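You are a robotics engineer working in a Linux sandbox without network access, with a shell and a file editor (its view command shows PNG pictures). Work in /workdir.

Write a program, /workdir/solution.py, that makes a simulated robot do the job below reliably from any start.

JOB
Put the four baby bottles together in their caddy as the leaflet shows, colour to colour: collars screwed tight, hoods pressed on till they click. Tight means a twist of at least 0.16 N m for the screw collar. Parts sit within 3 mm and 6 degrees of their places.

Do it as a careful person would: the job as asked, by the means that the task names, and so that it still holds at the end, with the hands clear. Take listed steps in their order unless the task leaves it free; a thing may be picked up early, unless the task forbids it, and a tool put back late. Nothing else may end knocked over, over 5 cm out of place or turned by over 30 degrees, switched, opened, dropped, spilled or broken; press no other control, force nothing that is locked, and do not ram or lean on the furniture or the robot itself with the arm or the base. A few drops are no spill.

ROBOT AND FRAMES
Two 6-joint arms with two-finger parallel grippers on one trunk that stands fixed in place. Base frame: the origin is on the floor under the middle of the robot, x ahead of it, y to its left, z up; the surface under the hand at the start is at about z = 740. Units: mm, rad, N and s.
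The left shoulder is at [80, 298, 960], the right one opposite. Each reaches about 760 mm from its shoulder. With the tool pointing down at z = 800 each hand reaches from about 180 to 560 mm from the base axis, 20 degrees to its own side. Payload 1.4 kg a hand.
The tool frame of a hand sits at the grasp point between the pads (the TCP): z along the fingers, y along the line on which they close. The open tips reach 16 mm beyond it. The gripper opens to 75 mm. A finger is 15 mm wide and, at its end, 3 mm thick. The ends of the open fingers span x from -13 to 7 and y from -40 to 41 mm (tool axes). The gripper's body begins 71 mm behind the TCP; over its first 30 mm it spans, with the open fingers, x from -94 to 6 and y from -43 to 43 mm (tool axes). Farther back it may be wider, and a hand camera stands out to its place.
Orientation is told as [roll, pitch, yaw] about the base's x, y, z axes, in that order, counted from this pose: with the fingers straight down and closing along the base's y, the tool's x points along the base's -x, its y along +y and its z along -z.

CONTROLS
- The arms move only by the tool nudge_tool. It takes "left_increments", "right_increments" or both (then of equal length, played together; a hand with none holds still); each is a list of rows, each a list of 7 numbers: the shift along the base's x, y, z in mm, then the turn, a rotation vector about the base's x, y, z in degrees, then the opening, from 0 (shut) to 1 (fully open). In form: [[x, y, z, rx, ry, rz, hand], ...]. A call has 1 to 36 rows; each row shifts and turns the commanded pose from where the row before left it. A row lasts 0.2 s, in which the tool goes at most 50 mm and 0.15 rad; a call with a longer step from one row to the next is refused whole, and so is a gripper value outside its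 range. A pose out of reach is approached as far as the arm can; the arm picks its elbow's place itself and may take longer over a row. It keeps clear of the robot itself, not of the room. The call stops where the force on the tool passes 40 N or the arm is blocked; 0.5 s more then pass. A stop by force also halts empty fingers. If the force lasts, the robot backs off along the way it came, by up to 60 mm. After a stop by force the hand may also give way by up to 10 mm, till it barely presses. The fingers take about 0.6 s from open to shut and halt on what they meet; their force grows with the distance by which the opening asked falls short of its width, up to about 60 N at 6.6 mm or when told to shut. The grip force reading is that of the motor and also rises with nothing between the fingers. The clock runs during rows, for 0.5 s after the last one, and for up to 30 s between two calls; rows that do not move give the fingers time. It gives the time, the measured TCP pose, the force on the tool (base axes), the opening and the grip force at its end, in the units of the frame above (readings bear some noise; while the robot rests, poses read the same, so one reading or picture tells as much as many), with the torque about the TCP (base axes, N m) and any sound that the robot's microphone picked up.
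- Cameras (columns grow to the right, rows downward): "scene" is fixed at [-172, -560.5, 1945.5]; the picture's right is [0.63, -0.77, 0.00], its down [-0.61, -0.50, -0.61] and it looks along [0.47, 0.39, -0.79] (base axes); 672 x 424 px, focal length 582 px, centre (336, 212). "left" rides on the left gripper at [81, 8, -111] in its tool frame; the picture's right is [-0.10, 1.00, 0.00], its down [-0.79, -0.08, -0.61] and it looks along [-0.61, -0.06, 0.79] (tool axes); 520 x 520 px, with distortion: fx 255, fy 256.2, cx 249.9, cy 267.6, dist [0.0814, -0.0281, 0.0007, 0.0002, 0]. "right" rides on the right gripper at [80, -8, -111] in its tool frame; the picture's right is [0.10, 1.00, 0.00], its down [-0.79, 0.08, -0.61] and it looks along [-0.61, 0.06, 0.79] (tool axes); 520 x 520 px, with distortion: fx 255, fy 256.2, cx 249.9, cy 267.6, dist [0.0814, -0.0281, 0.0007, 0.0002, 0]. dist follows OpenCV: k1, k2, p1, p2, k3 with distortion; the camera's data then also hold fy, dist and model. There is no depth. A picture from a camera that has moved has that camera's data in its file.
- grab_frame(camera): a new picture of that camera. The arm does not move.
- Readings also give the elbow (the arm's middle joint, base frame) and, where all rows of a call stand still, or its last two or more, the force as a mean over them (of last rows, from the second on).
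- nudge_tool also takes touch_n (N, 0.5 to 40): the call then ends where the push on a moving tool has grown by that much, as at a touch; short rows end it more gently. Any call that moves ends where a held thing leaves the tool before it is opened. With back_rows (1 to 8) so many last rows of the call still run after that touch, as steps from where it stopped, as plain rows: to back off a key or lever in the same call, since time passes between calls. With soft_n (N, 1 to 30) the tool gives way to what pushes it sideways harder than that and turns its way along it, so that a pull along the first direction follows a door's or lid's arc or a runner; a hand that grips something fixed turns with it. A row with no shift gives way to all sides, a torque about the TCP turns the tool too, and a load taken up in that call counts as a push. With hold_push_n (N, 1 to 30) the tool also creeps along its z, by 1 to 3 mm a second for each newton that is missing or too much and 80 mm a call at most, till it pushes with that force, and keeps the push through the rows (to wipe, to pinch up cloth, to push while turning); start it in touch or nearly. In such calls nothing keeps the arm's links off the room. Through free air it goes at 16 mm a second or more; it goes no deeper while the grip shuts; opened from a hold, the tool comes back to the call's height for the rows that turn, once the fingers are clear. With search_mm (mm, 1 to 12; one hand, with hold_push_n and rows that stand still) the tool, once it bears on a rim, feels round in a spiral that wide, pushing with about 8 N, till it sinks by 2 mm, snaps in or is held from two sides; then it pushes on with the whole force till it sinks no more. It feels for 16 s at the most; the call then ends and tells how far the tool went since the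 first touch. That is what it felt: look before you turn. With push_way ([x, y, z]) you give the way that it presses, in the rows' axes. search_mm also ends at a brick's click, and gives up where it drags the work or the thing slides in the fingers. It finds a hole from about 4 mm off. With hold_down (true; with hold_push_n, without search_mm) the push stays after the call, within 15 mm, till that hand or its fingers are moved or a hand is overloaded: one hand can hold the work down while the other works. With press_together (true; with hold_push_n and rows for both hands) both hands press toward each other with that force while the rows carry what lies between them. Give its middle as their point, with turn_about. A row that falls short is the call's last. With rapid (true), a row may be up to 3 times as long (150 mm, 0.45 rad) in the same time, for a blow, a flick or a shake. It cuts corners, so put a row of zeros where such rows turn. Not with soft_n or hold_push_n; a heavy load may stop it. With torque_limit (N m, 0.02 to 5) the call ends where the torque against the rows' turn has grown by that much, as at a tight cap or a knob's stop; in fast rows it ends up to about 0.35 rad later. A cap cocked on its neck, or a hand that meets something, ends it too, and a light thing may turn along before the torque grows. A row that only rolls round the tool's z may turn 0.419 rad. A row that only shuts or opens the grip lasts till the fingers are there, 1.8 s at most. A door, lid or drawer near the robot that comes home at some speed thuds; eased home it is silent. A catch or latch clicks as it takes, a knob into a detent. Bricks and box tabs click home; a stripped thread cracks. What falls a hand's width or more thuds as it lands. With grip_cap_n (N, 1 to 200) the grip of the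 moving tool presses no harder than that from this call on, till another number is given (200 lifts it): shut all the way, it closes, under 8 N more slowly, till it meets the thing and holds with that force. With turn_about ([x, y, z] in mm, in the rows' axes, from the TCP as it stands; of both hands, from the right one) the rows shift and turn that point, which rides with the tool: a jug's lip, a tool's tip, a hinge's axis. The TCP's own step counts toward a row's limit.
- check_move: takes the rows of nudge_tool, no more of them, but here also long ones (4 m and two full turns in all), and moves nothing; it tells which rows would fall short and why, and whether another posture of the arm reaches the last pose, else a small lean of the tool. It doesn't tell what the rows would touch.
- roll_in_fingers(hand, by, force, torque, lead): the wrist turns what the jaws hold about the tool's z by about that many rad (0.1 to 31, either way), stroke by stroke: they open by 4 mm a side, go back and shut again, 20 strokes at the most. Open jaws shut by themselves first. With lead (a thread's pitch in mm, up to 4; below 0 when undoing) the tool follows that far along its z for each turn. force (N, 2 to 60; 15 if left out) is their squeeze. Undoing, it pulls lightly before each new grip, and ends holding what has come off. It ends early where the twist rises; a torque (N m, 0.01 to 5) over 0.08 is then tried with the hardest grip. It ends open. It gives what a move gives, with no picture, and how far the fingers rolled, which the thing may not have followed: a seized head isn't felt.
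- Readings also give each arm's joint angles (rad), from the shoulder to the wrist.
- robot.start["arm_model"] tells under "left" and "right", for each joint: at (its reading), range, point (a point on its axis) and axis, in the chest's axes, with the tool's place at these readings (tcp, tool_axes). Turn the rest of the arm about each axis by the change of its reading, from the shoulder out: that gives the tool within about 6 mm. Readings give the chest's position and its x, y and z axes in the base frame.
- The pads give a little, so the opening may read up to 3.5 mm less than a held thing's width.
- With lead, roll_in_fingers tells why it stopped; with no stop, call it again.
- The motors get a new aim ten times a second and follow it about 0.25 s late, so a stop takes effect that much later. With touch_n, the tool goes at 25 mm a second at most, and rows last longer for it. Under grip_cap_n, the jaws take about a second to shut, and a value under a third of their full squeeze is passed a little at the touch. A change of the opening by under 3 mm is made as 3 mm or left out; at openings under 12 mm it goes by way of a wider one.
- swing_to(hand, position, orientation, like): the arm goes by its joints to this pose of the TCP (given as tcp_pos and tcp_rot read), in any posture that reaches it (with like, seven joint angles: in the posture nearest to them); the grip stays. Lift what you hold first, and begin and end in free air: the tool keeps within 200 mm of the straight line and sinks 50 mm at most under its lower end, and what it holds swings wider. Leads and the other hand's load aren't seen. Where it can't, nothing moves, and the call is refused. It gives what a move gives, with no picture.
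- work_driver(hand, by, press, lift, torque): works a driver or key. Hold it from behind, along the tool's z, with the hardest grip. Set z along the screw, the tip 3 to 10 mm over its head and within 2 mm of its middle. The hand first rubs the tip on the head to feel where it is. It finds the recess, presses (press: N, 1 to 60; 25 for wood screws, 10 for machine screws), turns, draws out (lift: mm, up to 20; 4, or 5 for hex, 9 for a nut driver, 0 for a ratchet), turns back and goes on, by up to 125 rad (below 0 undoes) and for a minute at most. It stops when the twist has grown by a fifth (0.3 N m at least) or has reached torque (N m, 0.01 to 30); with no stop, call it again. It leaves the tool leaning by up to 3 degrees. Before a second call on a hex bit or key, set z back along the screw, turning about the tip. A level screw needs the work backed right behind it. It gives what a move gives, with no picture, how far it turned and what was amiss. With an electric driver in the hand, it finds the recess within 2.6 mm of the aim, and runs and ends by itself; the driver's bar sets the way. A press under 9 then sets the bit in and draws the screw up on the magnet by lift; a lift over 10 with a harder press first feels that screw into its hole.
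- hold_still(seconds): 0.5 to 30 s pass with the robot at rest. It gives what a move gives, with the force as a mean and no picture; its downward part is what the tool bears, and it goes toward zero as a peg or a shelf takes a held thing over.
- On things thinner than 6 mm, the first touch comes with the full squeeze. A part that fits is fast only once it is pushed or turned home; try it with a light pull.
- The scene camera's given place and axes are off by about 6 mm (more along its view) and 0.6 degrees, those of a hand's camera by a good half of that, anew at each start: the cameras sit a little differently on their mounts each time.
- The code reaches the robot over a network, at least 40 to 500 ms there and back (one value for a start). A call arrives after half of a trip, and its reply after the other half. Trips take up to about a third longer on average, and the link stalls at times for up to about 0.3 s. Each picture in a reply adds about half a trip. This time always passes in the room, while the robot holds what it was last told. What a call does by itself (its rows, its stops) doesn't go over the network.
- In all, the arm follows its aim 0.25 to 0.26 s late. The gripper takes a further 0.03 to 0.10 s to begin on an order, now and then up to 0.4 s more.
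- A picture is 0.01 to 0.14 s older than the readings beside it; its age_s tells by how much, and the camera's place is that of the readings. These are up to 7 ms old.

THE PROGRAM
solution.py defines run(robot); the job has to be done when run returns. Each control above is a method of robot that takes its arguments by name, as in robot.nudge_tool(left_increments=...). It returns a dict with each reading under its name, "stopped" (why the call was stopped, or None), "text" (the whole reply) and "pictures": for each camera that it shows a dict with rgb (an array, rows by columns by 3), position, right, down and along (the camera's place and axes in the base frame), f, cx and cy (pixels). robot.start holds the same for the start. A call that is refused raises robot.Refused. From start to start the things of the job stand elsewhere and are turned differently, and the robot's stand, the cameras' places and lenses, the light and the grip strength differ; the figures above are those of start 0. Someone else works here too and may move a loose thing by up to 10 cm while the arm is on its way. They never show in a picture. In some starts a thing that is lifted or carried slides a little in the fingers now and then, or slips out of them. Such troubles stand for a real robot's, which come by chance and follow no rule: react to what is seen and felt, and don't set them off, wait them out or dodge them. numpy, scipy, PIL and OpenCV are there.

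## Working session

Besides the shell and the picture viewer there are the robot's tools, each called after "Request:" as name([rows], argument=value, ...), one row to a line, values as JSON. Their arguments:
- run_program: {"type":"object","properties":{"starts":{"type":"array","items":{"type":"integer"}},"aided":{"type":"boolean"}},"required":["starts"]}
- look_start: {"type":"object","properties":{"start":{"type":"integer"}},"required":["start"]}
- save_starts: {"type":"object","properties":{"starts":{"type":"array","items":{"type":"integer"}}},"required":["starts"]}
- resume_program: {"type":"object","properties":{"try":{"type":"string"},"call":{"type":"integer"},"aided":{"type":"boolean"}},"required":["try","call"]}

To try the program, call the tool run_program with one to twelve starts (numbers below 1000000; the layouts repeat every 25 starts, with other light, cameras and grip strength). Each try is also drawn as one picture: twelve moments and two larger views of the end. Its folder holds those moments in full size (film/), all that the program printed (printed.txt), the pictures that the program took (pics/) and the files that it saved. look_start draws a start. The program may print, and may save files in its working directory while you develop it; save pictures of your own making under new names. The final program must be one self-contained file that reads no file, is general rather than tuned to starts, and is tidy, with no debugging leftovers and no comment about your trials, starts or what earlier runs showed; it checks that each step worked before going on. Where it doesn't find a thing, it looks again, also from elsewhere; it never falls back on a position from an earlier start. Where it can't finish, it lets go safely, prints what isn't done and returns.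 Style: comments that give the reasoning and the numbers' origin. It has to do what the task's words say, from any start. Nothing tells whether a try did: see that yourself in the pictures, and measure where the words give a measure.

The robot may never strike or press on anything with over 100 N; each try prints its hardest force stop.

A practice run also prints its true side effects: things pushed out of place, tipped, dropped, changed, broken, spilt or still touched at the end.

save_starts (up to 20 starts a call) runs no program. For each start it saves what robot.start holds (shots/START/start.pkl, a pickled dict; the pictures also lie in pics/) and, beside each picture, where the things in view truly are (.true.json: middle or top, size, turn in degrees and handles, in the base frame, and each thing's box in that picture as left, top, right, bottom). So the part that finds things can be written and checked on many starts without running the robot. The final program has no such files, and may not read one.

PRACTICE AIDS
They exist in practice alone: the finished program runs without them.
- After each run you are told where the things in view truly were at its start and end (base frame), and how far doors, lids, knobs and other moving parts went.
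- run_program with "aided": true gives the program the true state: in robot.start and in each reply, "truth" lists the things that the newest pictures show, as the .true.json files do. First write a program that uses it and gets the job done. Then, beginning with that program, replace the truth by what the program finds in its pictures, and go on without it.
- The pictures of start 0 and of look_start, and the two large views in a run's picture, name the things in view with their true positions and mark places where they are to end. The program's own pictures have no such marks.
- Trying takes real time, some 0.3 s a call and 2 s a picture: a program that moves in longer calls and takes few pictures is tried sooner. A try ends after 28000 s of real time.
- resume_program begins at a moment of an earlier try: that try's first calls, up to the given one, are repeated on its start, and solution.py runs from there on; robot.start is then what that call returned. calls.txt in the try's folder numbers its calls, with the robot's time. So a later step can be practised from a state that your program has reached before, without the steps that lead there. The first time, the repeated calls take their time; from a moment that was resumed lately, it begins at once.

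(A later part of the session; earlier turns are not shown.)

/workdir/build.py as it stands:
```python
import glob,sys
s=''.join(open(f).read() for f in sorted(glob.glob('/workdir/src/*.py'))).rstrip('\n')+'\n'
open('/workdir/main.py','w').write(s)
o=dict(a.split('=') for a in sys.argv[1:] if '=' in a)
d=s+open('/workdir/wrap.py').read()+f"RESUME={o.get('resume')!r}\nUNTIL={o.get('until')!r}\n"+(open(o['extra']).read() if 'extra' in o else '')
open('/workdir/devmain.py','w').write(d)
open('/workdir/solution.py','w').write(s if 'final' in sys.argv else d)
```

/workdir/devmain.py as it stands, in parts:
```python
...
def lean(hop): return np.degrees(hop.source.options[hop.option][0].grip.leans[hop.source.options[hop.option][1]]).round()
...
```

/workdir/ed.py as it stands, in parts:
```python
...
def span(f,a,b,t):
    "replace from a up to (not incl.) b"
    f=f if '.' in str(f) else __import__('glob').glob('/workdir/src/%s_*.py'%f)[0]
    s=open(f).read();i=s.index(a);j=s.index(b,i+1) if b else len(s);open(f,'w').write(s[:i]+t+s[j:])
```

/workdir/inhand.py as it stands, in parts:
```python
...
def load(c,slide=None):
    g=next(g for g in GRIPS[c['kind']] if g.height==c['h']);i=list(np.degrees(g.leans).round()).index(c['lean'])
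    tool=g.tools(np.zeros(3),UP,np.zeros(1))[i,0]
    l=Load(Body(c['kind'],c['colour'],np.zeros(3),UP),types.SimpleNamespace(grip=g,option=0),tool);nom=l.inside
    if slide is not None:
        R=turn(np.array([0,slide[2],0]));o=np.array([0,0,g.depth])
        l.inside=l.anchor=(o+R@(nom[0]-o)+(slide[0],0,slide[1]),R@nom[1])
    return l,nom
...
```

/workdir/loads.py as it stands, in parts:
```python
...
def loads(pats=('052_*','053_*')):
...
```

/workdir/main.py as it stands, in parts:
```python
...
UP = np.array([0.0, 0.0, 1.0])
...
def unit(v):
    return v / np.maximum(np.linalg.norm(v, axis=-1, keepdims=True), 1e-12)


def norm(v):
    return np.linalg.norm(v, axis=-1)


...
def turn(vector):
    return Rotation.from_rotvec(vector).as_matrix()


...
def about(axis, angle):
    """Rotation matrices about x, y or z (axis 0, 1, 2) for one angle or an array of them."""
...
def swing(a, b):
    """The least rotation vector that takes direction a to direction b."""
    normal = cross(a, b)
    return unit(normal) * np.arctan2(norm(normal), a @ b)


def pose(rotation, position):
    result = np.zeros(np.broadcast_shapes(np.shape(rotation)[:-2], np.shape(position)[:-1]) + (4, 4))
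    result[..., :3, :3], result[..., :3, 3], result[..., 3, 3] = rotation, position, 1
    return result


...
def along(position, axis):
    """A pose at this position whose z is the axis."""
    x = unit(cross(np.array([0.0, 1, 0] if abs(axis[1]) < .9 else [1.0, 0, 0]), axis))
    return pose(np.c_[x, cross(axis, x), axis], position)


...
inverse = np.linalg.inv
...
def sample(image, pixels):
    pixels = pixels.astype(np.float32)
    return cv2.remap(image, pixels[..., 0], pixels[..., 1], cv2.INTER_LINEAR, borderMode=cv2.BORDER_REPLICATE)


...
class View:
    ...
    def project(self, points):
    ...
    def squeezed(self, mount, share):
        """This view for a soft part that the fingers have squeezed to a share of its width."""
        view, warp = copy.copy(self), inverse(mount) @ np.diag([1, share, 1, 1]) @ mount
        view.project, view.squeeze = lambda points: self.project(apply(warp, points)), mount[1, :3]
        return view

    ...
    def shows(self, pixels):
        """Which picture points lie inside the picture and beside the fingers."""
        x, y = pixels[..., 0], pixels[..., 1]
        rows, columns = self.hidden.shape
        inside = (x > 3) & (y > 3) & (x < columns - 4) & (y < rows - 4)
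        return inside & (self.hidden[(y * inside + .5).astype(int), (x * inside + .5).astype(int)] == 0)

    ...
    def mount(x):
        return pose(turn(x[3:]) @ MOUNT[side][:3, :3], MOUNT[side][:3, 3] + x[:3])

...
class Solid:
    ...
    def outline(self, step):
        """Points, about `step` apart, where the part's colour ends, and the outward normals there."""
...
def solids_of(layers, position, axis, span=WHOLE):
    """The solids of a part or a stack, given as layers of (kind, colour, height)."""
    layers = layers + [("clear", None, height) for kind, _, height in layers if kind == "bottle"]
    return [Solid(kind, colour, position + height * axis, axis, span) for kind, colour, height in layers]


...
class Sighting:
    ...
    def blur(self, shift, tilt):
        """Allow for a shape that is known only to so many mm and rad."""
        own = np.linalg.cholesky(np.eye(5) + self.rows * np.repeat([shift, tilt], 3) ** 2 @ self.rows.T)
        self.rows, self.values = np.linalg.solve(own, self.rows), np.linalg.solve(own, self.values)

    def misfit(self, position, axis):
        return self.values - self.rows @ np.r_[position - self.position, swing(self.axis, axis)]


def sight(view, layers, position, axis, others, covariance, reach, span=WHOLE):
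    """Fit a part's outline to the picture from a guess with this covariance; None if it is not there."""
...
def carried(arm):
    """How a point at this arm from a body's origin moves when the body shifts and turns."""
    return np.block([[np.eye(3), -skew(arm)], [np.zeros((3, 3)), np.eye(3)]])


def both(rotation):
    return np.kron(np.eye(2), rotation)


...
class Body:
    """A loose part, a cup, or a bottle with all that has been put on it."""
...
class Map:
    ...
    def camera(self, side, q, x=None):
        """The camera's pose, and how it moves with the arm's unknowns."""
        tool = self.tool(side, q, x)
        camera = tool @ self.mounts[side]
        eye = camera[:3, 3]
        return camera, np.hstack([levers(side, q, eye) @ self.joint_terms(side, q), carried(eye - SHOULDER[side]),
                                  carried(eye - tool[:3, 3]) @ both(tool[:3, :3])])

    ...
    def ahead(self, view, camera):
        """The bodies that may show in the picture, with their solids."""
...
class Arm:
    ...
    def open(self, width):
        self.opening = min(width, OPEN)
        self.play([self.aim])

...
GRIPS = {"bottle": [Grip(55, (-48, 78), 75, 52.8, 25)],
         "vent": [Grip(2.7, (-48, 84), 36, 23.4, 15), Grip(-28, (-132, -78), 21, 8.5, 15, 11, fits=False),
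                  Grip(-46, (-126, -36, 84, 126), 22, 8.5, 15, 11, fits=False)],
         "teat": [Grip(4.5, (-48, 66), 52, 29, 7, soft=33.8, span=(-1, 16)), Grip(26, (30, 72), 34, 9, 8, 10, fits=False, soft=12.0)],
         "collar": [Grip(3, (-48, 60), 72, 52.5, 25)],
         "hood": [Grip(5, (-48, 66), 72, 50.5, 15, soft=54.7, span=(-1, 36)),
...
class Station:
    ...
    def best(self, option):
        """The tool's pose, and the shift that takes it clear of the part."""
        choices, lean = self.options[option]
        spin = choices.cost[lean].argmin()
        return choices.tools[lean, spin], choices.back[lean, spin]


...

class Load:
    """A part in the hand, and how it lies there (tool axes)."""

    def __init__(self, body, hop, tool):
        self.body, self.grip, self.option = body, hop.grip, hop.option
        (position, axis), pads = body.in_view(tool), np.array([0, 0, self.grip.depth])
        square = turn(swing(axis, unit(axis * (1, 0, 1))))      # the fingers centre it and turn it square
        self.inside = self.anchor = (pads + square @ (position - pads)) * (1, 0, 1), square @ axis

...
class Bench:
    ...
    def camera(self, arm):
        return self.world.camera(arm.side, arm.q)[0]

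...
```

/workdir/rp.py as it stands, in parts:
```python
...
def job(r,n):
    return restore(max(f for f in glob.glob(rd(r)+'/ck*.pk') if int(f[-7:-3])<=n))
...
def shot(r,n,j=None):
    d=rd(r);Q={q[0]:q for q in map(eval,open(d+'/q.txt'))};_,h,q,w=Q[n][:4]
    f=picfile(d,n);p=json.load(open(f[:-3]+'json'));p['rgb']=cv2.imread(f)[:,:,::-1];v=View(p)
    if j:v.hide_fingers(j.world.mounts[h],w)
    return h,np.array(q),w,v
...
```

```bash
cd /workdir && cat src/8_*.py
```

```text
# --------------------------------------------------------------------------- the job

CUP = Grip(13, (-24, 66), 75, 64.2, 50)
HANDLE = Grip(62, (36, 72), 75, 53.5, 50)           # a bottle in its cup, by the clear part and past all that is on it
HOOK = Grip(-7.5, (-114, -66, 66, 114), 0, 0, 10, 16, fits=False)   # the shut fingers' tip, about a level axis
BAND = Grip(3, (-24, 48), 68, 52.5, 60)             # the collar's knurled band
TIPS = Grip(50.4, (-12, 48), 0, 0, 10, 16)          # shut fingers 3 mm over the hood's flat top
CLOCKWISE = -np.radians(np.arange(0, 360, 4))
TIGHT, CLICKED = 89.5, 100.5                        # heights over the bottle's foot of a collar and a hood that are home
TWIST = .17                                         # N m; the job asks for 0.16
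PITCH = 3.8                                         # mm; the collar sinks by 5.5 mm on its way
RUN_DOWN = 600                                      # degrees; a collar goes down its thread in some 525
STEPS = ("bottle", "vent", "teat", "collar", "hood")


class Stroke:
    """A turn of a collar by one arm, in one lean, while it presses down."""

    def __init__(self, choices, lean, spins, press):
        self.side, self.lean, self.spins, self.press = choices.side, lean, spins, press
        self.backs, self.degrees = choices.back[lean, spins], 4 * (len(spins) - 1)

    def tools(self, collar):
        return BAND.tools(collar.position, UP, CLOCKWISE[self.spins])[self.lean]


class Job(Bench):
    """The leaflet's steps."""

    def __init__(self, robot):
        super().__init__(robot)
        self.done = {colour: [] for colour in COLOURS}

    def open_seats(self, kind):
        return [colour for colour in COLOURS if kind not in self.done[colour]]

    def parts(self, kind):
        """One loose part for each open seat of this kind, as far as they are known."""
        if kind in ("vent", "teat"):
            return self.loose(kind)[:len(self.open_seats(kind))]
        return [body for colour in self.open_seats(kind) for body in self.loose(kind, colour)[:1]]

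    def complete(self, *kinds):
        return all(len(self.parts(kind)) == len(self.open_seats(kind)) for kind in kinds)

    def attempt(self, step, *arguments, tries=20):
        """Repeat a step till it says that it is done.  A move that goes well counts as a quarter of a try."""
        self.shunned.clear()
        while tries > 0:
            try:
                self.planned = None
                self.recover()
                if step(*arguments):
                    return
                tries -= .25
            except (Trouble, self.robot.Refused) as trouble:
                print(f"Trying again: {trouble}.")
                tries -= 1
                if self.planned is not None:
                    self.shunned.append(self.planned)
        raise Trouble("too many tries went wrong")

    def find_all(self):
        self.search(lambda: self.complete("cup", *STEPS), least=3)
        if not self.complete("cup"):
            raise Trouble("the caddy was not found")
        self.cups.update({cup.colour: cup for cup in self.parts("cup")})
        for body in [b for b in self.world.bodies if b.kind == "cup" and b not in self.cups.values()]:
            self.world.remove(body)
        self.home = self.caddy()
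        footprint(plate_of(self.home), self.ground.plates)
        self.fixed = self.ground.heights()
        return True

    # ---- the caddy

    def at_home(self, caddy, slack=0):
        """The job lets a thing end 5 cm and 30 degrees from its place; the slack takes up half of the margin."""
        distance, angle = gap(caddy, self.home)
        return (distance < 42.5 + 3.5 * slack) & (angle < np.radians(24.5 + 2.5 * slack))

    def caddy_move(self):
        """A slide that brings the cups near enough to press on, and the parts that stand in its way.

        A bottle spins in its cup unless it is pressed down with some 24 N, which an arm gives up to
        550 mm from its shoulder.  A slide that has to be undone at the end is the last resort.
        """
        caddy, cups = self.caddy(), np.array([cup.position for cup in self.cups.values()])
        goals = np.array([caddy] + [pose(about(2, angle) @ self.home[:3, :3], self.home[:3, 3] + (x, y, 0))
                                    for x in range(-150, 1, 6) for y in range(-42, 43, 6)
                                    for angle in np.radians(np.arange(-24, 25, 2))])
        moved = apply(goals @ inverse(caddy), cups)
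        far = np.min([norm(moved[..., :2] - shoulder[:2]) for shoulder in SHOULDER.values()], 0).max(1)
        slide = norm(moved - cups).max(1)
        cost = (np.maximum(far - 500, 0) + 2 * np.maximum(far - 535, 0) + .1 * slide + 20 * (slide > 1)
                + 60 * ~self.at_home(goals, slide < 1) + np.maximum(gap(goals, self.home)[0] - 45, 0))
        fixed = distance_to(self.fixed > 0)
        others = {b: b.points() for b in self.world.bodies if not b.placed}
        rim = np.vstack([np.linspace(a, b, 12) for a, b in zip(CORNERS, np.roll(CORNERS, 1, 0))]) * PLATE
        best = cost[0], caddy, []
        for index in np.argsort(cost):
            if cost[index] >= best[0]:
                break
            way = between(caddy, goals[index], 4)
            if fixed[cells_of(apply(way, rim))].min() < min(10, fixed[cells_of(apply(caddy, rim))].min()):
                continue
            blockers = [b for b, points in others.items()
                        if (abs(apply(inverse(way), points)[..., :2]) < PLATE[:2] + 8).all(-1).any()]
            total = cost[index] + sum(3 if b.kind == "bottle" else 8 for b in blockers)
            if total < best[0]:
                best = total, goals[index], blockers
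        return best[1:]

    def bring_caddy(self):
        """One move towards having the caddy near enough.  True once no move is worth it."""
        goal, blockers = self.caddy_move()
        if blockers:
            swept = footprint(np.vstack([plate_of(self.caddy()), plate_of(goal)]))
            self.set_aside(min(blockers, key=lambda body: self.source(body).cost.min()), widened(swept, 12))
            return False
        return np.array_equal(goal, self.caddy()) or not self.slide_caddy(goal)

    def return_caddy(self):
        if self.at_home(self.caddy(), 1):
            return True
        if not self.slide_caddy(between(self.caddy(), self.home, 3)[1]):
            raise Trouble("the caddy cannot be put back")
        return False

    def slide_caddy(self, goal):
        """Slide the caddy by an empty cup, which turns it too, or else by a bottle near its middle.  False if neither can."""
        caddy, offers = self.caddy(), []
        after = self.room(*self.cups.values())
        for cup in self.cups.values():
            motion, before, outer = goal @ inverse(caddy), self.room(cup), norm(cup.position - caddy[:3, 3])
            end, grip, extra = apply(motion, cup.position[None])[0], CUP, outer / 60
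            if cup.kind == "bottle":
                motion, grip, extra = pose(np.eye(3), end - cup.position), HANDLE, 10 + outer / 8 - norm(end - cup.position) / 10
            for side in SIDE:
                here = Choices(self.world, before, side, grip, cup.position, UP)
                there = Choices(self.world, after, side, grip, end, UP, spins=SPINS + turn_of(motion[:3, :3])[2])
                cost = here.cost + there.cost + extra
                best = np.unravel_index(cost.argmin(), cost.shape)
                offers.append((cost[best], side, cup, grip, motion, here.tools[best], here.back[best], there.back[best]))
        cost, side, cup, grip, motion, tool, back, away = min(offers, key=lambda offer: offer[0])
        if cost == np.inf:
            return False
        arm = self.use(side)
        arm.opening = grip.opening
        self.approach(arm, cup, tool, back)
        arm.shut(grip.force)
        if abs(arm.width - grip.width) > 4:
            raise Trouble("the caddy is not in the fingers")
        start = arm.tool
        try:
            arm.line(motion @ start, 4)
        finally:
            moved = arm.tool @ inverse(start)
            level = about(2, turn_of(moved[:3, :3])[2])
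            shift = (apply(moved, cup.position[None])[0] - level @ cup.position) * (1, 1, 0)
            self.world.move(list(self.cups.values()), pose(level, shift), spread(4, 0, 0, .03 if grip is CUP else .15))
        arm.relax()
        arm.open(grip.opening)
        arm.back = away
        arm.leave()
        self.find_caddy()
        return True

    # ---- the parts

    def seat(self, kind, colour, *without):
        base, (height, rise, _, _) = self.cups[colour], SEATS[kind]
        room = self.room(*self.beneath(base.position), *self.lying_on(kind, colour), *without)
        return Station(self.world, room, kind, base.position + height * UP, UP, [rise / 2 * UP, (rise + 6) * UP], base)

    def lying_on(self, kind, colour):
        place = self.cups[colour].position + SEATS[kind].height * UP
        return [b for b in self.loose(kind) if norm(b.position - place) < 20]

    def seated(self, body, colour):
        """Whether a part is on its seat.  Level and low enough, it is round or in the part below, which centres it."""
        off = body.position - self.cups[colour].position - SEATS[body.kind].height * UP
        lowest = -8 if body.kind == "collar" else -3.5
        return norm(off[:2]) < 4.5 and lowest < off[2] < 2.3 and body.axis[2] > np.cos(np.radians(5))

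    def merge(self, body, colour, height):
        """From now on the part is one body with its bottle.  What it hides is no longer looked for."""
        self.done[colour].append(body.kind)
        if body.kind == "bottle":
            self.world.remove(self.cups[colour])
            body.placed, self.cups[colour] = True, body
            body.layers.append(("cup", colour, -height))
            return
        self.world.remove(body)
        hidden, stack = {"teat": "vent", "hood": "teat"}.get(body.kind), self.cups[colour]
        stack.layers = [layer for layer in stack.layers if layer[0] != hidden] + [(body.kind, body.colour, height)]

    def fit(self, kind):
        """One move towards having a part of this kind on each bottle.  True once all four are there."""
        self.fixed = self.ground.heights()
        for colour in self.open_seats(kind):
            for body in self.lying_on(kind, colour):
                if body.seen < 4 and not self.seated(body, colour):
                    self.inspect(body.position, kind)
                if body not in self.world.bodies:
                    return False
                if self.seated(body, colour) or kind == "hood" and (kind, colour) in self.snapped:
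                    finish = {"collar": self.screw, "hood": self.click}.get(kind)
                    self.merge(body, colour, finish(body) if finish else SEATS[kind].height)
                    return False
        colours = self.open_seats(kind)
        if not colours:
            return True
        if self.complete(kind):                     # a later part that the map lacks could be run into
            self.search(lambda: self.complete(*STEPS), most=4)
        if not self.complete(kind):
            if not self.search(lambda: self.complete(kind), kind):
                raise Trouble(f"a {kind} is missing")
            return False
        if not self.caddy_ready:
            self.caddy_ready = self.bring_caddy()
            return False
        bodies = self.parts(kind)
        sources, seats = [self.source(body) for body in bodies], [self.seat(kind, colour) for colour in colours]
        fitting = np.array([[body.colour in (colour, "blue", "tan") and self.lying_on(kind, colour) in ([], [body])
                             for colour in colours] for body in bodies])
        for stops in ([], None):
            if stops is None:
                stops = self.stops(bodies[0])
            ways = [[cheapest(source, seat, stops) for seat in seats] for source in sources]
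            costs = np.array([[way[0] for way in row] for row in ways])
            pairs = zip(*linear_sum_assignment(np.where(fitting, np.minimum(costs, 60 if stops else 3 * RELAY), 1000)))
            row, column = min(pairs, key=lambda pair: costs[pair])
            if costs[row, column] < 2 * RELAY:
                break
        if costs[row, column] == np.inf:
            self.make_room(bodies[row], colours[column], stops)
        else:
            self.carry(bodies[row], sources[row], ways[row][column][1])
        return False

    def make_room(self, body, colour, stops):
        """No grip brings a part: set aside a neighbour that is in the way, draw the part nearer, or look again."""
        def cost(*without):
            return cheapest(self.source(body, *without), self.seat(body.kind, colour, *without), stops)[0]

        places = np.array([body.position, self.cups[colour].position])
        others = {b: norm((places - b.position)[:, :2]).min() for b in self.world.bodies
                  if b is not body and not b.placed and b.seen >= 2}
        others = {b: distance / 50 + self.source(b).cost.min() for b, distance in others.items() if distance < 160}
        if cost(*(b for b in others if others[b] < np.inf)) < np.inf:
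            self.set_aside(min(others, key=lambda b: others[b] + min(cost(b), 30)),
                           distance_to(footprint(places[:1]) | footprint(places[1:])) < 130)
        elif not (body.kind == "collar" and body.upright and self.drag(body)):
            self.inspect(body.position, body.kind)
            raise Trouble(f"there is no way to bring the {body.colour} {body.kind}")

    def drag(self, collar):
        """Draw a collar nearer with a fingertip in its hole.  False if there is no way.

        To reach farther than a grip can, the hand has to lie so flat that its camera must be at the side.
        """
        room, offers = self.room(collar), []
        for side, shoulder in SHOULDER.items():
            inward = unit((shoulder - collar.position) * (1, 1, 0))
            for way in about(2, np.radians(np.arange(-45, 46, 15))) @ inward:
                for shift in np.outer((50, 75, 100), way):
                    if room.distance(collar.position + np.linspace(0, 1, 9)[:, None] * shift).min() < RADIUS["collar"]:
                        continue
                    # 8 mm over the table the tip is 9 mm deep in the hole.
                    choices = Choices(self.world, room, side, HOOK, collar.position + 8 * UP, cross(way, UP),
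                                      [shift / 2, shift], np.radians(np.arange(0, 360, 3)))
                    best = np.unravel_index(choices.cost.argmin(), choices.cost.shape)
                    after = Station(self.world, room, "collar", collar.position + shift, UP, [20 * UP]).cost.min()
                    offers.append((choices.cost[best] + min(after, 10), side, shift, choices.tools[best], choices.back[best]))
        cost, *way = min(offers, key=lambda offer: offer[0], default=[np.inf])
        if cost == np.inf:
            return False
        side, shift, tool, back = way
        arm = self.use(side)
        arm.opening = 0.0
        arm.line(shifted(self.approach(arm, collar, tool, back), shift + 8 * unit(shift)), 4)
        collar.position = collar.position + shift
        self.world.loosen(collar, collar.rest_spread(8))
        arm.back = STANDOFF * UP
        arm.leave()
        self.look(arm)
        return True

    # ---- screwing and pressing

    def stroke(self, collar, presses, least, most):
        """The longest clockwise stroke between these degrees, under the first of these presses that allows one."""
        room = self.room(collar, *self.beneath(collar.position))
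        sunk = [-6 * UP]                            # the hand sinks under the press
        both_arms = [Choices(self.world, room, side, BAND, collar.position, UP, sunk, CLOCKWISE) for side in SIDE]
        for press in presses:
            offers = []
            for choices in both_arms:
                cost = np.where(most_press(choices.side, choices.q) >= press, choices.cost, np.inf)
                cost = np.where(cost < 5, cost, np.inf)
                for degrees in range(most, least - 1, -12):
                    spins = (np.arange(len(CLOCKWISE))[:, None] + np.arange(degrees // 4 + 1)) % len(CLOCKWISE)
                    total = 12 * cost[:, spins].mean(2) - degrees
                    lean, first = np.unravel_index(total.argmin(), total.shape)
                    offers.append((total[lean, first], choices, lean, spins[first]))
            total, choices, lean, spins = min(offers, key=lambda offer: offer[0])
            if total < np.inf:
                return Stroke(choices, lean, spins, press)
        raise Trouble(f"no arm can turn the {collar.colour} collar")

    def twist(self, arm, collar, stroke, **options):
        """Shut, press, turn and let go.  Gives why the turn stopped, if it did."""
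        tools = stroke.tools(collar)
        arm.settle(tools[0], step=4)
        arm.shut(BAND.force)
        if abs(arm.width - BAND.width) > 2.5:
            raise Trouble(f"the {collar.colour} collar is not rightly in the fingers")
        path = arm.joints(tools @ inverse(tools[0]) @ arm.tool)
        arm.must(arm.follow([arm.q] * 4, np.linspace(0, stroke.press, 5)[1:]))
        stop = arm.follow(path[1:], stroke.press, **options)
        if not stop:
            arm.follow([arm.q] * 3, np.linspace(stroke.press, 0, 4)[1:])
            arm.relax()
        arm.open(BAND.opening)
        arm.back = stroke.backs[gap(tools, arm.tool)[1].argmin()]
        bottle = self.cups[collar.colour]
        collar.turned += stroke.degrees * (not stop)
        height = (collar.position - bottle.position) @ bottle.axis - PITCH * stroke.degrees / 360
        self.world.loosen(bottle, spread(1, 0, 0))
        self.world.attach(collar, bottle, max(height, TIGHT), spread(.5, 1.2, .01))
        return stop

    def begin(self, collar, stroke):
        arm = self.use(stroke.side)
        arm.opening = BAND.opening
        self.approach(arm, collar, stroke.tools(collar)[0], stroke.backs[0])
        return arm

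    def rewind(self, arm, collar, stroke):
        """Take the open fingers back round the collar."""
        tools = stroke.tools(collar)
        arm.must(arm.follow(arm.joints(tools[gap(tools, arm.tool)[1].argmin()::-2])))
        arm.back = stroke.backs[0]
        self.look(arm)

    def screw(self, collar):
        """Run the collar down and tighten it.

        The bottle turns along in its cup at about 0.0085 N m for each newton of press.  So 24 N
        leave the collar at 0.2 N m, and no stroke can strip the thread.
        """
        if collar.turned < RUN_DOWN:
            stroke = self.stroke(collar, (12,), 36, 180)
            arm = self.begin(collar, stroke)
            while True:
                arm.must(self.twist(arm, collar, stroke))
                if collar.turned >= RUN_DOWN:
                    break
                self.rewind(arm, collar, stroke)
            arm.leave()
        stroke = self.stroke(collar, (28, 26, 24, 22, 20), 36, 60)
        arm, tight = self.begin(collar, stroke), False
        for count in range(6):                      # two strokes to tighten, then others to feel that it holds
            if count:
                self.rewind(arm, collar, stroke)
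            stop = self.twist(arm, collar, stroke, **({"torque_limit": TWIST} if count > 1 else {}))
            tight = "torque" in (stop or "")
            if tight:
                break
            arm.must(stop)
        arm.leave()
        self.look(arm)
        if not tight:
            raise Trouble(f"the {collar.colour} collar does not get tight")
        return TIGHT

    def click(self, hood):
        """Press the hood with the shut fingers till it is heard to snap on, which takes some 18 N."""
        room, offers = self.room(hood, *self.beneath(hood.position)), []
        for side in SIDE:
            choices = Choices(self.world, room, side, TIPS, hood.position, UP)
            press = np.minimum(np.nan_to_num(most_press(side, choices.q)), 28)
            best = np.unravel_index((choices.cost - press).argmin(), press.shape)
            offers.append((choices.cost[best] - press[best], side, press[best], choices.tools[best], choices.back[best]))
        cost, side, press, tool, back = min(offers, key=lambda offer: offer[0])
        if cost == np.inf:
            raise Trouble(f"no arm can press the {hood.colour} hood")
        arm = self.use(side)
        arm.opening = 0.0
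        tool = self.approach(arm, hood, tool, back)
        arm.line(shifted(tool, -4.5 * UP), 2)
        arm.follow([arm.q] * 12, np.linspace(0, press, 13)[1:])
        arm.follow([arm.q] * 3, np.linspace(press, 0, 4)[1:])
        arm.leave()
        self.world.loosen(hood, spread(1, 1.5, .01))
        self.look(arm)
        if arm.handled not in self.snapped:
            raise Trouble(f"the {hood.colour} hood did not click")
        return CLICKED

    def work(self):
        self.survey()
        self.attempt(self.find_all, tries=2)
        for kind in STEPS:
            self.attempt(self.fit, kind)
        self.attempt(self.return_caddy, tries=4)

    def withdraw(self):
        for arm in self.arms.values():
            arm.park(self.room())
        return True


def run(robot):
    job = Job(robot)
    for task in job.work, lambda: job.attempt(job.withdraw, tries=4):   # done or not, the hands end empty and clear
        try:
            task()
        except Trouble as trouble:
            print(f"Giving up: {trouble}.")
    for colour in COLOURS:
        missing = [kind for kind in STEPS if kind not in job.done[colour]]
        if missing:
            print(f"Not done on the {colour} bottle: {', '.join(missing)}.")
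```

```bash
cd /workdir && cat rp.py loads.py lay.py ed.py; wc wrap.py; cat tmp/i7.py
```

```text
import sys,glob,json,time;sys.path.insert(0,'/workdir')
import devmain as M
from devmain import *
np.set_printoptions(precision=2,suppress=True,linewidth=170)
def rd(r):return glob.glob('/workdir/runs/'+r)[0]
def job(r,n):
    return restore(max(f for f in glob.glob(rd(r)+'/ck*.pk') if int(f[-7:-3])<=n))
def picfile(d,n):
    G=[int(l.split()[0]) for l in open(d+'/calls.txt') if 'grab_frame' in l]
    F=sorted((f for f in glob.glob(d+'/pics/*.png') if not f.split('/')[-1].startswith('000_')),key=lambda f:int(f.split('/')[-1].split('_')[0]))
    return F[G.index(n)-len(G)]
def shot(r,n,j=None):
    d=rd(r);Q={q[0]:q for q in map(eval,open(d+'/q.txt'))};_,h,q,w=Q[n][:4]
    f=picfile(d,n);p=json.load(open(f[:-3]+'json'));p['rgb']=cv2.imread(f)[:,:,::-1];v=View(p)
    if j:v.hide_fingers(j.world.mounts[h],w)
    return h,np.array(q),w,v
def looks(r):return [q[0] for q in map(eval,open(rd(r)+'/q.txt'))]
def zoom(v,S,al=None,f=4,half=70,reach=3):
    c=v.project(S[0].middle[None])[0];al=al or S
    A=np.array([[f,0,f*(half-c[0])],[0,f,f*(half-c[1])]],np.float32)
    im=cv2.warpAffine(np.clip(v.image*1.2,0,255).astype(np.uint8)[:,:,::-1],A,(2*half*f,2*half*f),flags=cv2.INTER_CUBIC)
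    for s in S:
        if s.colour:
            p,n=open_outline(v,s,al)
            if not len(p):continue
            o,_=find_edges(v,s.colour,p,n,reach)
            for x,e in zip(v.project(p),o):cv2.circle(im,tuple(np.rint(A@np.r_[x,1]).astype(int)),1,(0,0,255) if e!=e else (255,255,255) if abs(e)<1.1 else (0,255,255),-1)
    return im
def show(ims,n=3):
    ims=list(ims)
    while len(ims)%n:ims.append(ims[0]*0)
    cv2.imwrite('/workdir/tmp/a.png',np.vstack([np.hstack(ims[i:i+n]) for i in range(0,len(ims),n)]))
import glob,re,numpy as np
def loads(pats=('052_*','053_*')):
    out=[]
    for d in sorted(sum((glob.glob('/workdir/runs/'+p) for p in pats),[])):
        for l in open(d+'/log.txt'):
            w=l.split()
            if ' take ' in l: grip=float(w[4]);lean=float(w[6]);tn=int(w[0]);k=0
            if ' approach ' in l: colour,kind=w[4:6]
            m=re.search(r'load (\w+) in \[(.*?)\] a(\S+) w(\S+) at \[(.*?)\] (true-est \[(.*?)\] tilt (\d+))?',l)
            if m:
                out.append(dict(run=d.split('/')[-1],n=int(w[0]),tn=tn,k=k,kind=kind,colour=colour,grip=grip,lean=lean,ok=m[1]=='ok',p=np.array(m[2].split(),float),a=float(m[3]),w=float(m[4]),at=np.array(m[5].split(),float),T=np.array(m[7].split(),float) if m[7] else None,tilt=m[8],fits=l.split('|')[0].split()[-2:]));k+=1
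    return out
from rp import *
RUNS={**{i:f'044_start{i}' for i in range(8)},**{i:f'052_start{i}' for i in (8,9,11,13,20)},**{i:f'053_start{i}' for i in (10,12,14,15,16,17,18,19,21,22,23,24)}}
def first(i):
    r=RUNS[i];n=[int(l.split()[0]) for l in open(rd(r)+'/log.txt') if '== fit' in l][0]
    j=job(r,n);j.fixed=j.ground.heights();return j
def sub(f,a,b,n=1):
    f=f if '.' in str(f) else __import__('glob').glob('/workdir/src/%s_*.py'%f)[0]
    s=open(f).read(); assert s.count(a)>=1,(f,a); open(f,'w').write(s.replace(a,b) if n==0 else s.replace(a,b,n))
def span(f,a,b,t):
    "replace from a up to (not incl.) b"
    f=f if '.' in str(f) else __import__('glob').glob('/workdir/src/%s_*.py'%f)[0]
    s=open(f).read();i=s.index(a);j=s.index(b,i+1) if b else len(s);open(f,'w').write(s[:i]+t+s[j:])
  185  1420 11712 wrap.py
from rp import *
from loads import *
L=loads();ims=[]
pick=[('052_start8',248,1),('052_start8',316,3),('052_start8',1171,1),('052_start8',1224,2),('053_start12',1075,2),('053_start17',767,0),('053_start17',767,3),('052_start15',801,1),('053_start21',147,0),('053_start21',147,1),('053_start22',296,0),('053_start16',265,0),('053_start21',640,0),('053_start19',801,2),('053_start17',194,1)]
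for r,tn,k in pick:
    l=next(l for l in L if (l['run'],l['tn'],l['k'])==(r,tn,k))
    im=cv2.imread(f"runs/{r}/v{l['n']:04d}.jpg")[170:522,215:567].copy();cv2.putText(im,f"{r[9:]}:{l['n']} {l['lean']:.0f}",(5,20),0,.7,(0,255,255),2);ims.append(im)
show(ims,5)
```

```bash
cd /workdir && cat wrap.py
```

```text
# =========================================================================== development only
import pickle, time, functools, os, sys, traceback
np.set_printoptions(precision=1, suppress=True, linewidth=200)
cv2.setNumThreads(1)
NM = {'baby bottle': 'bottle', 'vent tube': 'vent', 'teat': 'teat', 'screw collar': 'collar', 'bottle hood': 'hood'}
class Proxy:
    def __init__(s, robot, n=0):
        s.robot, s.n, s.start, s.Refused, s.clock, s.truth, s.wait = robot, n, robot.start, robot.Refused, robot.start['clock'], None, 0
        s.log = open('log.txt', 'w', buffering=1)
    def __getattr__(s, name):
        def call(**k):
            t = time.time()
            r = getattr(s.robot, name)(**k)
            s.wait += time.time() - t
            s.n += 1
            s.clock = r.get('clock', s.clock)
            if 'truth' in r and name == 'grab_frame': s.truth = r['truth']
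            if name != 'grab_frame': s.last = r
            extra = [l for l in r['text'].split('\n') if 'heard' in l or 'reach' in l]
            if r.get('stopped') or extra: L('  !!', r.get('stopped'), extra)
            return r
        return call
def L(*a):
    print(f'{P.n:4d} {P.clock:6.0f}', *a, file=P.log)
def truths(tr):
    out = []
    for t in tr or []:
        c = np.array(t['centre'], float); y = np.radians(t['yaw'])
        if 'caddy' in t['name']: out += [('cup', np.r_[c[:2] + (k - 1.5) * 82 * np.array([np.cos(y), np.sin(y)]), 740], 0) for k in range(4)]
        elif t['name'] in NM:
            k = NM[t['name']]; a = np.radians(t['tilt']); a = np.array([np.sin(a) * np.sin(y), -np.sin(a) * np.cos(y), np.cos(a)])
            out.append((k, c + a * {'vent': 32.3, 'bottle': -50, 'teat': -20, 'collar': -9, 'hood': -24}[k], t['tilt']))
    return out
def tr(kind, pos):
    c = [t for t in truths(P.truth) if t[0] == kind]
    if not c: return ''
    t = min(c, key=lambda t: norm(t[1] - pos))
    return f'true-est {t[1] - pos} tilt {t[2]}' if norm(t[1] - pos) < 120 else ''
def B(b): return f'{b.colour} {b.kind} {b.position} t{np.degrees(np.arccos(b.axis[2].clip(-1, 1))):.0f} s{b.seen}{"a" * b.askew}'
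def hook(cls, name, before=None, after=None):
    f = getattr(cls, name)
    @functools.wraps(f)
    def g(s, *a, **k):
        if before: before(s, *a, **k)
        r = f(s, *a, **k)
        if after: after(s, r, *a, **k)
        return r
    setattr(cls, name, g)
FOCUS = []
def after_look(s, view, arm, astray=None):
    w = s.world; n = sum(b.last == w.looks for b in w.bodies); t = f'  look {arm.side[0]} n{n}'
    if arm.load:
        l = arm.load; l.position, l.axis = l.inside; p = apply(arm.tool, l.position[None])[0]
        for b in FOCUS:
            if b in w.bodies:
                cam, mo = w.camera(arm.side, arm.q); R_ = w.relative(arm.side, cam, mo, b, p)[:3]; R_ = cam[:3, :3] @ R_; t += f' sig {np.sqrt(np.diag(R_ @ w.covariance @ R_.T))}'
        t += f' load {"ok" if l.ok else "UNSEEN"} in {l.position} a{np.degrees(np.arctan2(l.axis[0], -l.axis[2])):.1f} w{arm.width} at {p} {tr(l.body.kind, p)} {" ".join(DBG[-2:])}'
    for b in FOCUS:
        t += f' | {"+" if s.sees(b) else "-" if b in w.bodies else "X"}{B(b)} {tr(b.kind, b.position)}'
    L(t)
    f = 1.5; im = cv2.resize(np.clip(view.image * 1.2, 0, 255).astype(np.uint8)[:, :, ::-1], None, fx=f, fy=f, interpolation=cv2.INTER_CUBIC)
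    cam = w.camera(arm.side, arm.q)[0]; A = {b: S for b, S in w.ahead(view, cam).items()}
    if arm.load: A[arm.load] = solids_of(arm.load.body.layers, *arm.load.in_view(w.mounts[arm.side]))
    al = [x for S in A.values() for x in S]
    for b, S in A.items():
        for x in S:
            if x.colour and x.middle[2] < 330:
                for p in view.project(open_outline(view, x, al)[0])[::2]:
                    cv2.circle(im, tuple(((p + .5) * f).astype(int)), 1, (255, 255, 255) if (b.ok if b is arm.load else b.last == w.looks) else (0, 0, 255), -1)
    cv2.putText(im, str(P.n), (5, 20), 0, .7, (0, 255, 255), 2)
    cv2.imwrite(f'v{P.n:04d}.jpg', im, [cv2.IMWRITE_JPEG_QUALITY, 80])
    QLOG.write(repr((P.n, arm.side, arm.q.tolist(), arm.width)) + '\n')
def focus(*b): FOCUS[:] = [x for x in b if x]
def save(s, name):
    rob = s.robot; s.robot = None
    for a in s.arms.values(): a.robot = None
    lenses = s.lenses; s.lenses = {}
    import copy, gzip
    for k, v in lenses.items():
        v = s.lenses[k] = copy.copy(v); v.masks = v.soft = v.pale = v.wood = None; v.image = np.zeros(v.image.shape[:2] + (0,))
    pts = s.ground.points; s.ground.points = None
    class Pk(pickle.Pickler):
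        def persistent_id(_, o):
            if isinstance(o, type) and globals().get(o.__name__) is o and o.__name__ != 'Rotation': return o.__name__
            if isinstance(o, Grip):
                for k, v in GRIPS.items():
                    if o in v: return (k, v.index(o))
    try:
        with gzip.open(name, 'wb', 1) as f: Pk(f).dump(plain(s))
    except Exception as e: L('save failed', e)
    s.robot, s.lenses, s.ground.points = rob, lenses, pts
    for a in s.arms.values(): a.robot = rob
def plain(s):
    # objects -> nested dicts, so that no class has to be importable
    memo = {}
    def go(o):
        if isinstance(o, (Job, Map, Ground, Arm, Body, View, Load)):
            if id(o) not in memo:
                memo[id(o)] = d = {'__c': type(o).__name__}; d.update({k: go(v) for k, v in vars(o).items()})
            return memo[id(o)]
        if isinstance(o, dict): return {k: go(v) for k, v in o.items()}
        if isinstance(o, list): return [go(v) for v in o]
        return o
    return go(s)
def restore(name, robot=None):
    import gzip
    class Up(pickle.Unpickler):
        def persistent_load(_, k): return GRIPS[k[0]][k[1]]
    memo = {}
    def go(o):
        if isinstance(o, dict) and '__c' in o:
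            if id(o) not in memo:
                c = globals()[o['__c']]; memo[id(o)] = x = c.__new__(c)
                if c is Body: x.__init__(o['kind'], o['colour'], o['position'], o['axis'])
                if c is Job and robot: x.__init__(robot)
                vars(x).update({k: go(v) for k, v in o.items() if k != '__c'})
            return memo[id(o)]
        if isinstance(o, dict): return {k: go(v) for k, v in o.items()}
        if isinstance(o, list): return [go(v) for v in o]
        return o
    s = go(Up(gzip.open(name)).load()); s.robot = robot; s.ground.points = Ground().points
    for a in s.arms.values(): a.robot = robot; a.snapped = vars(s).setdefault("snapped", set()); vars(a).setdefault("handled", None)
    vars(s.ground).setdefault("rack", np.eye(4))
    s.world.cups = s.cups; vars(s.world).setdefault('caddy_missed', 0); vars(s).setdefault('caddy_ready', False)
    for c, b in vars(s).pop('stacks', {}).items(): s.world.remove(s.cups[c]); s.cups[c] = b; b.layers.append(('cup', c, -8.0))
    return s
def ck(s, *a):
    save(s, f'ck{P.n:04d}.pk'); L('==', *a, f'real {time.time() - T0:.0f} wait {P.wait:.0f}')
def lean(hop): return np.degrees(hop.source.options[hop.option][0].grip.leans[hop.source.options[hop.option][1]]).round()
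DBG = []
def install():
    hook(Load, 'fitted', after=lambda s, r, *a: DBG.append(f'{r[0].support:.2f}/{r[0].count}' if r[0] else '-'))
    hook(Load, 'check', after=lambda s, r, *a: setattr(s, 'ok', r))
    hook(Bench, 'look', after=after_look)
    hook(Bench, 'approach', lambda s, arm, body, tool, back: (focus(body), L(' approach', arm.side, B(body), 'q', (100 * s.world.joints(arm.side, tool)).round())))
    hook(Bench, 'take', lambda s, arm, hop: L(' take grip', hop.grip.height, 'lean', lean(hop), 'open', round(hop.opening), 'cost', hop.source.cost[hop.option].round(1), hop.target.cost[hop.option].round(1), 'seat' if hop.target.base else 'RELAY', hop.target.position), lambda s, r, *a: focus())
    hook(Bench, 'put', lambda s, arm, st, tool, back: (focus(st.base), L(' put q', (100 * s.world.joints(arm.side, tool)).round())))
    hook(Map, 'add', after=lambda s, r, b, c: b.seen and FOCUS.append(b))
    hook(Arm, 'shut', after=lambda s, r, f: L('  shut', s.width, P.last[s.side + '_gripper_force']))
    hook(Arm, 'settle', lambda s, *a, **k: setattr(P, 'n0', P.n), lambda s, r, goal, *a, **k: P.n > P.n0 + 2 and L('  settle', P.n - P.n0, 'off', s.tool[:3, 3] - goal[:3, 3]))
    hook(Arm, 'line', after=lambda s, r, *a, **k: s.load and FOCUS and L('  line', apply(s.tool, s.load.inside[0][None])[0] - (FOCUS[0].position + SEATS[s.load.body.kind][0] * UP), 'w', s.width))
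    hook(Job, 'twist', after=lambda s, r, arm, collar, st, **k: L('  twist', r, k, B(collar), tr('collar', collar.position)))
    hook(Arm, 'follow', after=lambda s, r, path, press=0, **k: np.any(press) and L('  press', np.max(press), len(path), 'F', P.last[s.side + '_force'], 'M', P.last[s.side + '_moment'], 'tcp', s.tool[:3, 3], 'w', s.width))
    hook(Bench, 'search', lambda s, *a, **k: (focus(), L(' search')))
    hook(Bench, 'inspect', lambda s, p, *a: L(' inspect', p))
    hook(Bench, 'find_caddy', lambda s: (focus(*list(s.cups.values())[::3]), L(' find_caddy')), lambda s, r: L(' caddy', s.caddy()[:2, 3], np.degrees(turn_of(s.caddy()[:3, :3])[2]).round(), 'home', np.array(gap(s.caddy(), s.home)) * (1, 57.3)))
    hook(Job, 'slide_caddy', lambda s, g: L(' slide_caddy', g[:2, 3], np.degrees(turn_of(g[:3, :3])[2]).round()))
    hook(Job, 'return_caddy', lambda s: ck(s, 'return_caddy'))
    hook(Job, 'drag', lambda s, b: L(' drag', B(b)))
    hook(Job, 'make_room', lambda s, b, *a: L(' make_room', B(b)))
    hook(Bench, 'set_aside', lambda s, b, *a: L(' set_aside', B(b)))
    hook(Job, 'fit', lambda s, kind: ck(s, 'fit', kind))
    hook(Job, 'bring_caddy', lambda s: L('== caddy', s.caddy()[:2, 3], [round(min(norm((c.position - x)[:2]) for x in SHOULDER.values())) for c in s.cups.values()]))
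    hook(Job, 'find_all', lambda s: ck(s, 'find_all', len(s.world.bodies)), lambda s, r: L('found', {k: len(s.loose(k)) for k in STEPS}, len(s.world.bodies)))
    hook(Job, 'seated', after=lambda s, r, b, c: L(' seated', r, b.position - s.cups[c].position, B(b)))
    hook(Job, 'stroke', after=lambda s, r, *a: L(' stroke', r.side, 'lean', np.degrees(BAND.leans[r.lean]).round(), 'deg', 4 * len(r.spins) - 4, 'N', r.press))
    ALOG = open('a.txt', 'w', buffering=1)
    hook(Arm, 'play', after=lambda s, r, aims, **k: ALOG.write(repr((P.n, s.side, len(aims), s.aim.round(5).tolist(), s.q.tolist(), s.sag.round(5).tolist(), bool(s.pushed.any()), bool(r), np.round(aims[-2] if len(aims) > 1 else aims[-1], 5).tolist())) + '\n'))
    hook(Trouble, '__init__', lambda s, *a: L('TROUBLE', *a))
plain_run = run
def run(robot):
    global P, T0, QLOG
    T0 = time.time(); QLOG = open('q.txt', 'w', buffering=1)
    pick = None
    if RESUME and robot.start['clock'] > 1:
        def off(f):
            j = restore(f)
            return sum(norm(a.q - np.delete(np.array(robot.start[k + '_joint angles']), 2)) for k, a in j.arms.items())
        pick = min(('/workdir/runs/%s/ck%04d.pk' % (r.split(':')[0], int(r.split(':')[1])) for r in RESUME.split(',')), key=off)
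    P = Proxy(robot, int(pick[-7:-3]) if pick else 0); install()
    if pick:
        job = restore(pick, P); Job.survey = lambda s: None; Job.__new__ = lambda c, *a: job; Job.__init__ = lambda *a: None
        if job.cups: Job.find_all = lambda s: True
    if UNTIL:
        f = Job.fit
        def fit(s, kind):
            if kind == UNTIL: raise KeyboardInterrupt
            return f(s, kind)
        Job.fit = fit
    try: plain_run(P)
    except KeyboardInterrupt: pass
    except Exception: traceback.print_exc(file=P.log); print(traceback.format_exc()[-600:])
    L('END'); print('END calls', P.n, 'clock', round(P.clock), 'real', round(time.time() - T0), 'wait', round(P.wait))
```

```bash
cd /workdir && cp -r src src053 && cat > tmp/e1.py <<'EOF'
from ed import *
span(6,'class Load:',None,'''# How far a part may have pivoted between the pads, and slid along them, and still be held.
PIVOTS = np.radians(np.arange(-63, 64, 7))
SLIDES = np.array([(x, 0, z) for x in range(-21, 22, 3) for z in range(-21, 22, 3)], float)


class Load:
    """A part in the hand, and how it lies there (tool axes).  To the planner it is a grip with a single lean."""

    def __init__(self, body, grip, tool):
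        self.body, self.grip, self.opening, self.fits = body, grip, grip.opening, grip.fits
        self.pads = np.array([0, 0, grip.depth])
        position, axis = body.in_view(tool)
        square = turn(swing(axis, unit(axis * (1, 0, 1))))      # the fingers centre it and turn it square
        self.inside = self.anchor = (self.pads + square @ (position - self.pads)) * (1, 0, 1), square @ axis

    @property
    def leans(self):
        return np.arctan2(self.inside[1][:1], -self.inside[1][2:])

    def tools(self, position, axis, spins, skew):
        return (along(position, axis) @ pose(about(2, spins), np.zeros(3)) @ inverse(along(*self.inside)))[None]

    def in_view(self, mount, inside=None):
        position, axis = inside or self.inside
        return (position - mount[:3, 3]) @ mount[:3, :3], axis @ mount[:3, :3]

    def fitted(self, view, mount, others, start, looseness):
        """The sighting and the pose that it gives, if the part may have slid along the pads and pivoted between them."""
        (position, axis), into = start, both(mount[:3, :3].T)
        lever = carried(position - self.pads)
        covariance = lever @ np.diag(np.square([looseness, .4, looseness, .015, .035 * looseness, .015])) @ lever.T
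        guess = self.in_view(mount, start)
        sighting = sight(view, self.body.layers, *guess, others, into @ covariance @ into.T, 6, self.grip.span)
        if not sighting:
            return None, None
        sighting.blur(.2, .01)
        rows = sighting.rows @ into
        change = covariance @ rows.T @ np.linalg.solve(rows @ covariance @ rows.T + np.eye(5), sighting.misfit(*guess))
        return sighting, (position + change[:3], turn(change[3:]) @ axis)

    def guesses(self, view, mount):
        """The three pivots, each with its best slide, at which the part's outline parts its colour from the rest best."""
        (position, axis), offers = self.anchor, []
        for pivot in about(1, PIVOTS):
            inside = self.pads + pivot @ (position - self.pads), pivot @ axis
            points, normals = solids_of(self.body.layers, *self.in_view(mount, inside), self.grip.span)[0].outline(3)
            inner, outer = (view.project(points + way * normals + (SLIDES @ mount[:3, :3])[:, None]) for way in (-1.5, 1.5))
            shown = view.shows(inner) & view.shows(outer)
            contrast = sample(view.soft[self.body.colour], inner) - sample(view.soft[self.body.colour], outer)
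            fit = (contrast * shown).sum(1) / (shown.sum(1) + 10) - norm(SLIDES) / 300
            offers.append((fit.max(), inside[0] + SLIDES[fit.argmax()], inside[1]))
        return [offer[1:] for offer in sorted(offers, key=lambda offer: -offer[0])[:3]]

    def check(self, view, mount, width, others):
        """Measure how the part lies in the hand.  False if it is not seen there.

        Shadows and a view from end on allow many poses, so a slide has to fit much better than none.
        """
        if self.grip.soft:                          # the pads give about 1.3 mm
            view = view.squeezed(mount, min(1, (width + 1.3) / self.grip.soft))
        still, here = self.fitted(view, mount, others, self.anchor, 1)
        needed = max(.75, still.support + .2 if still else 0)
        slides = [self.fitted(view, mount, others, start, 2.5) for start in self.guesses(view, mount)] if needed < 1 else []
        slides = [(slid, there) for slid, there in slides if slid and slid.count > 30 and slid.support > needed]
        if slides:
            self.inside = self.anchor = max(slides, key=lambda slide: slide[0].support * slide[0].count)[1]
        elif still:
            self.inside = here
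        return bool(slides or still)
''')
EOF
./py tmp/e1.py && python3 build.py >/dev/null; cat > tmp/j1.py <<'EOF'
from rp import *
from loads import *
import pickle,multiprocessing as mp,functools
L=loads()
@functools.lru_cache(2)
def J(r,tn):return job(r,tn-1)
def prep(l):
    j=J(l['run'],l['tn']);h,q,w,v=shot(l['run'],l['n'],j);mount=j.world.mounts[h]
    g=next(g for g in GRIPS[l['kind']] if g.height==l['grip'])
    first=next(x for x in L if (x['run'],x['tn'])==(l['run'],l['tn']))
    c=[b for b in j.world.bodies if (b.kind,b.colour)==(l['kind'],l['colour']) and not b.placed]
    body=min(c,key=lambda b:norm(b.position-first['at'])) if c else None
    cam=j.world.camera(h,q)[0]
    others=[s for b,S in j.world.ahead(v,cam).items() if b is not body for s in S]
    ld=Load(Body(l['kind'],l['colour'],np.zeros(3),UP),g,np.eye(4));a=np.radians(l['a'])
    ld.inside=ld.anchor=l['p'],np.array([np.sin(a),0,-np.cos(a)])
    return ld,v,mount,w,others
def one(i):
    l=L[i]
    try: ld,v,mount,w,others=prep(l)
    except Exception as e: return None
    p0,a0=ld.anchor;out=[];rng=np.random.default_rng(i)
    for piv,sl in ((0,0),(rng.choice([-1,1])*rng.uniform(10,40),rng.uniform(0,4)),(rng.uniform(-5,5),rng.uniform(6,16))):
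        R=about(1,np.radians(piv));an=rng.uniform(0,6.28)
        ld.inside=ld.anchor=ld.pads+R@(p0-ld.pads)+sl*np.array([np.cos(an),0,np.sin(an)]),R@a0;old=ld.anchor
        t=time.time();ok=ld.check(v,mount,w,others)
        out.append((ok,ld.anchor is not old,norm(ld.inside[0]-p0),np.degrees(norm(swing(a0,ld.inside[1]))),time.time()-t))
    return out
if __name__=='__main__':
    I=[i for i,l in enumerate(L) if l['k']<4 and (l['k']!=2 or not l['ok'])][::int(sys.argv[1])]
    print(len(L),len(I))
    with mp.Pool(2) as p:R=p.map(one,I,chunksize=20)
    pickle.dump((I,R),open('tmp/j1.pk','wb'))
EOF
cat > tmp/j2.py <<'EOF'
import pickle,numpy as np
from loads import *
L=loads();I,R=pickle.load(open('tmp/j1.pk','rb'))
D=[(L[i],np.array(r)) for i,r in zip(I,R) if r]
for key in sorted({(l['kind'],l['grip']) for l,_ in D}):
    X=np.array([r for l,r in D if (l['kind'],l['grip'])==key and l['ok']]);n=sum((l['kind'],l['grip'])==key for l,_ in D)
    if not len(X):print(key,n);continue
    good=(X[...,2]<2.5)&(X[...,3]<4)
    print(key,n,len(X),'found',good.mean(0).round(2),'wrong slide',((X[...,1]>0)&~good).mean(0).round(2),'stale ok',((X[...,0]>0)&(X[...,1]==0)&~good).mean(0).round(2),'t',X[...,4].mean(0).round(2))
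for l,r in D:
    if r[0,1] and (r[0,2]>2.5 or r[0,3]>4):print(l['run'],l['n'],l['kind'],l['grip'],l['lean'],l['ok'],r[0,2:4].round(1),'T',l['T'],l['tilt'])
EOF
time ./py tmp/j1.py 1 && ./py tmp/j2.py
```

```text
1706 1099multiprocessing.pool.RemoteTraceback: 
"""
Traceback (most recent call last):
  File "/workdir/tmp/j1.py", line 26, in one
    t=time.time();ok=ld.check(v,mount,w,others)
                     ~~~~~~~~^^^^^^^^^^^^^^^^^^
  File "/workdir/devmain.py", line 1628, in check
    slides = [self.fitted(view, mount, others, start, 2.5) for start in self.guesses(view, mount)] if needed < 1 else []
                                                                        ~~~~~~~~~~~~^^^^^^^^^^^^^
  File "/workdir/devmain.py", line 1614, in guesses
    contrast = sample(view.soft[self.body.colour], inner) - sample(view.soft[self.body.colour], outer)
               ~~~~~~^^^^^^^^^^^^^^^^^^^^^^^^^^^^^^^^^^^^
  File "/workdir/devmain.py", line 217, in sample
    return cv2.remap(image, pixels[..., 0], pixels[..., 1], cv2.INTER_LINEAR, borderMode=cv2.BORDER_REPLICATE)
           ~~~~~~~~~^^^^^^^^^^^^^^^^^^^^^^^^^^^^^^^^^^^^^^^^^^^^^^^^^^^^^^^^^^^^^^^^^^^^^^^^^^^^^^^^^^^^^^^^^^
cv2.error: OpenCV(4.12.0) /io/opencv/modules/imgproc/src/imgwarp.cpp:1703: error: (-215:Assertion failed) !_map1.empty() in function 'remap'

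"""

The above exception was the direct cause of the following exception:

Traceback (most recent call last):
  File "/workdir/tmp/j1.py", line 32, in <module>
    with mp.Pool(2) as p:R=p.map(one,I,chunksize=20)
                           ~~~~~^^^^^^^^^^^^^^^^^^^^
cv2.error: OpenCV(4.12.0) /io/opencv/modules/imgproc/src/imgwarp.cpp:1703: error: (-215:Assertion failed) !_map1.empty() in function 'remap'


real	1m29.725s
user	2m50.855s
sys	0m2.046s
```

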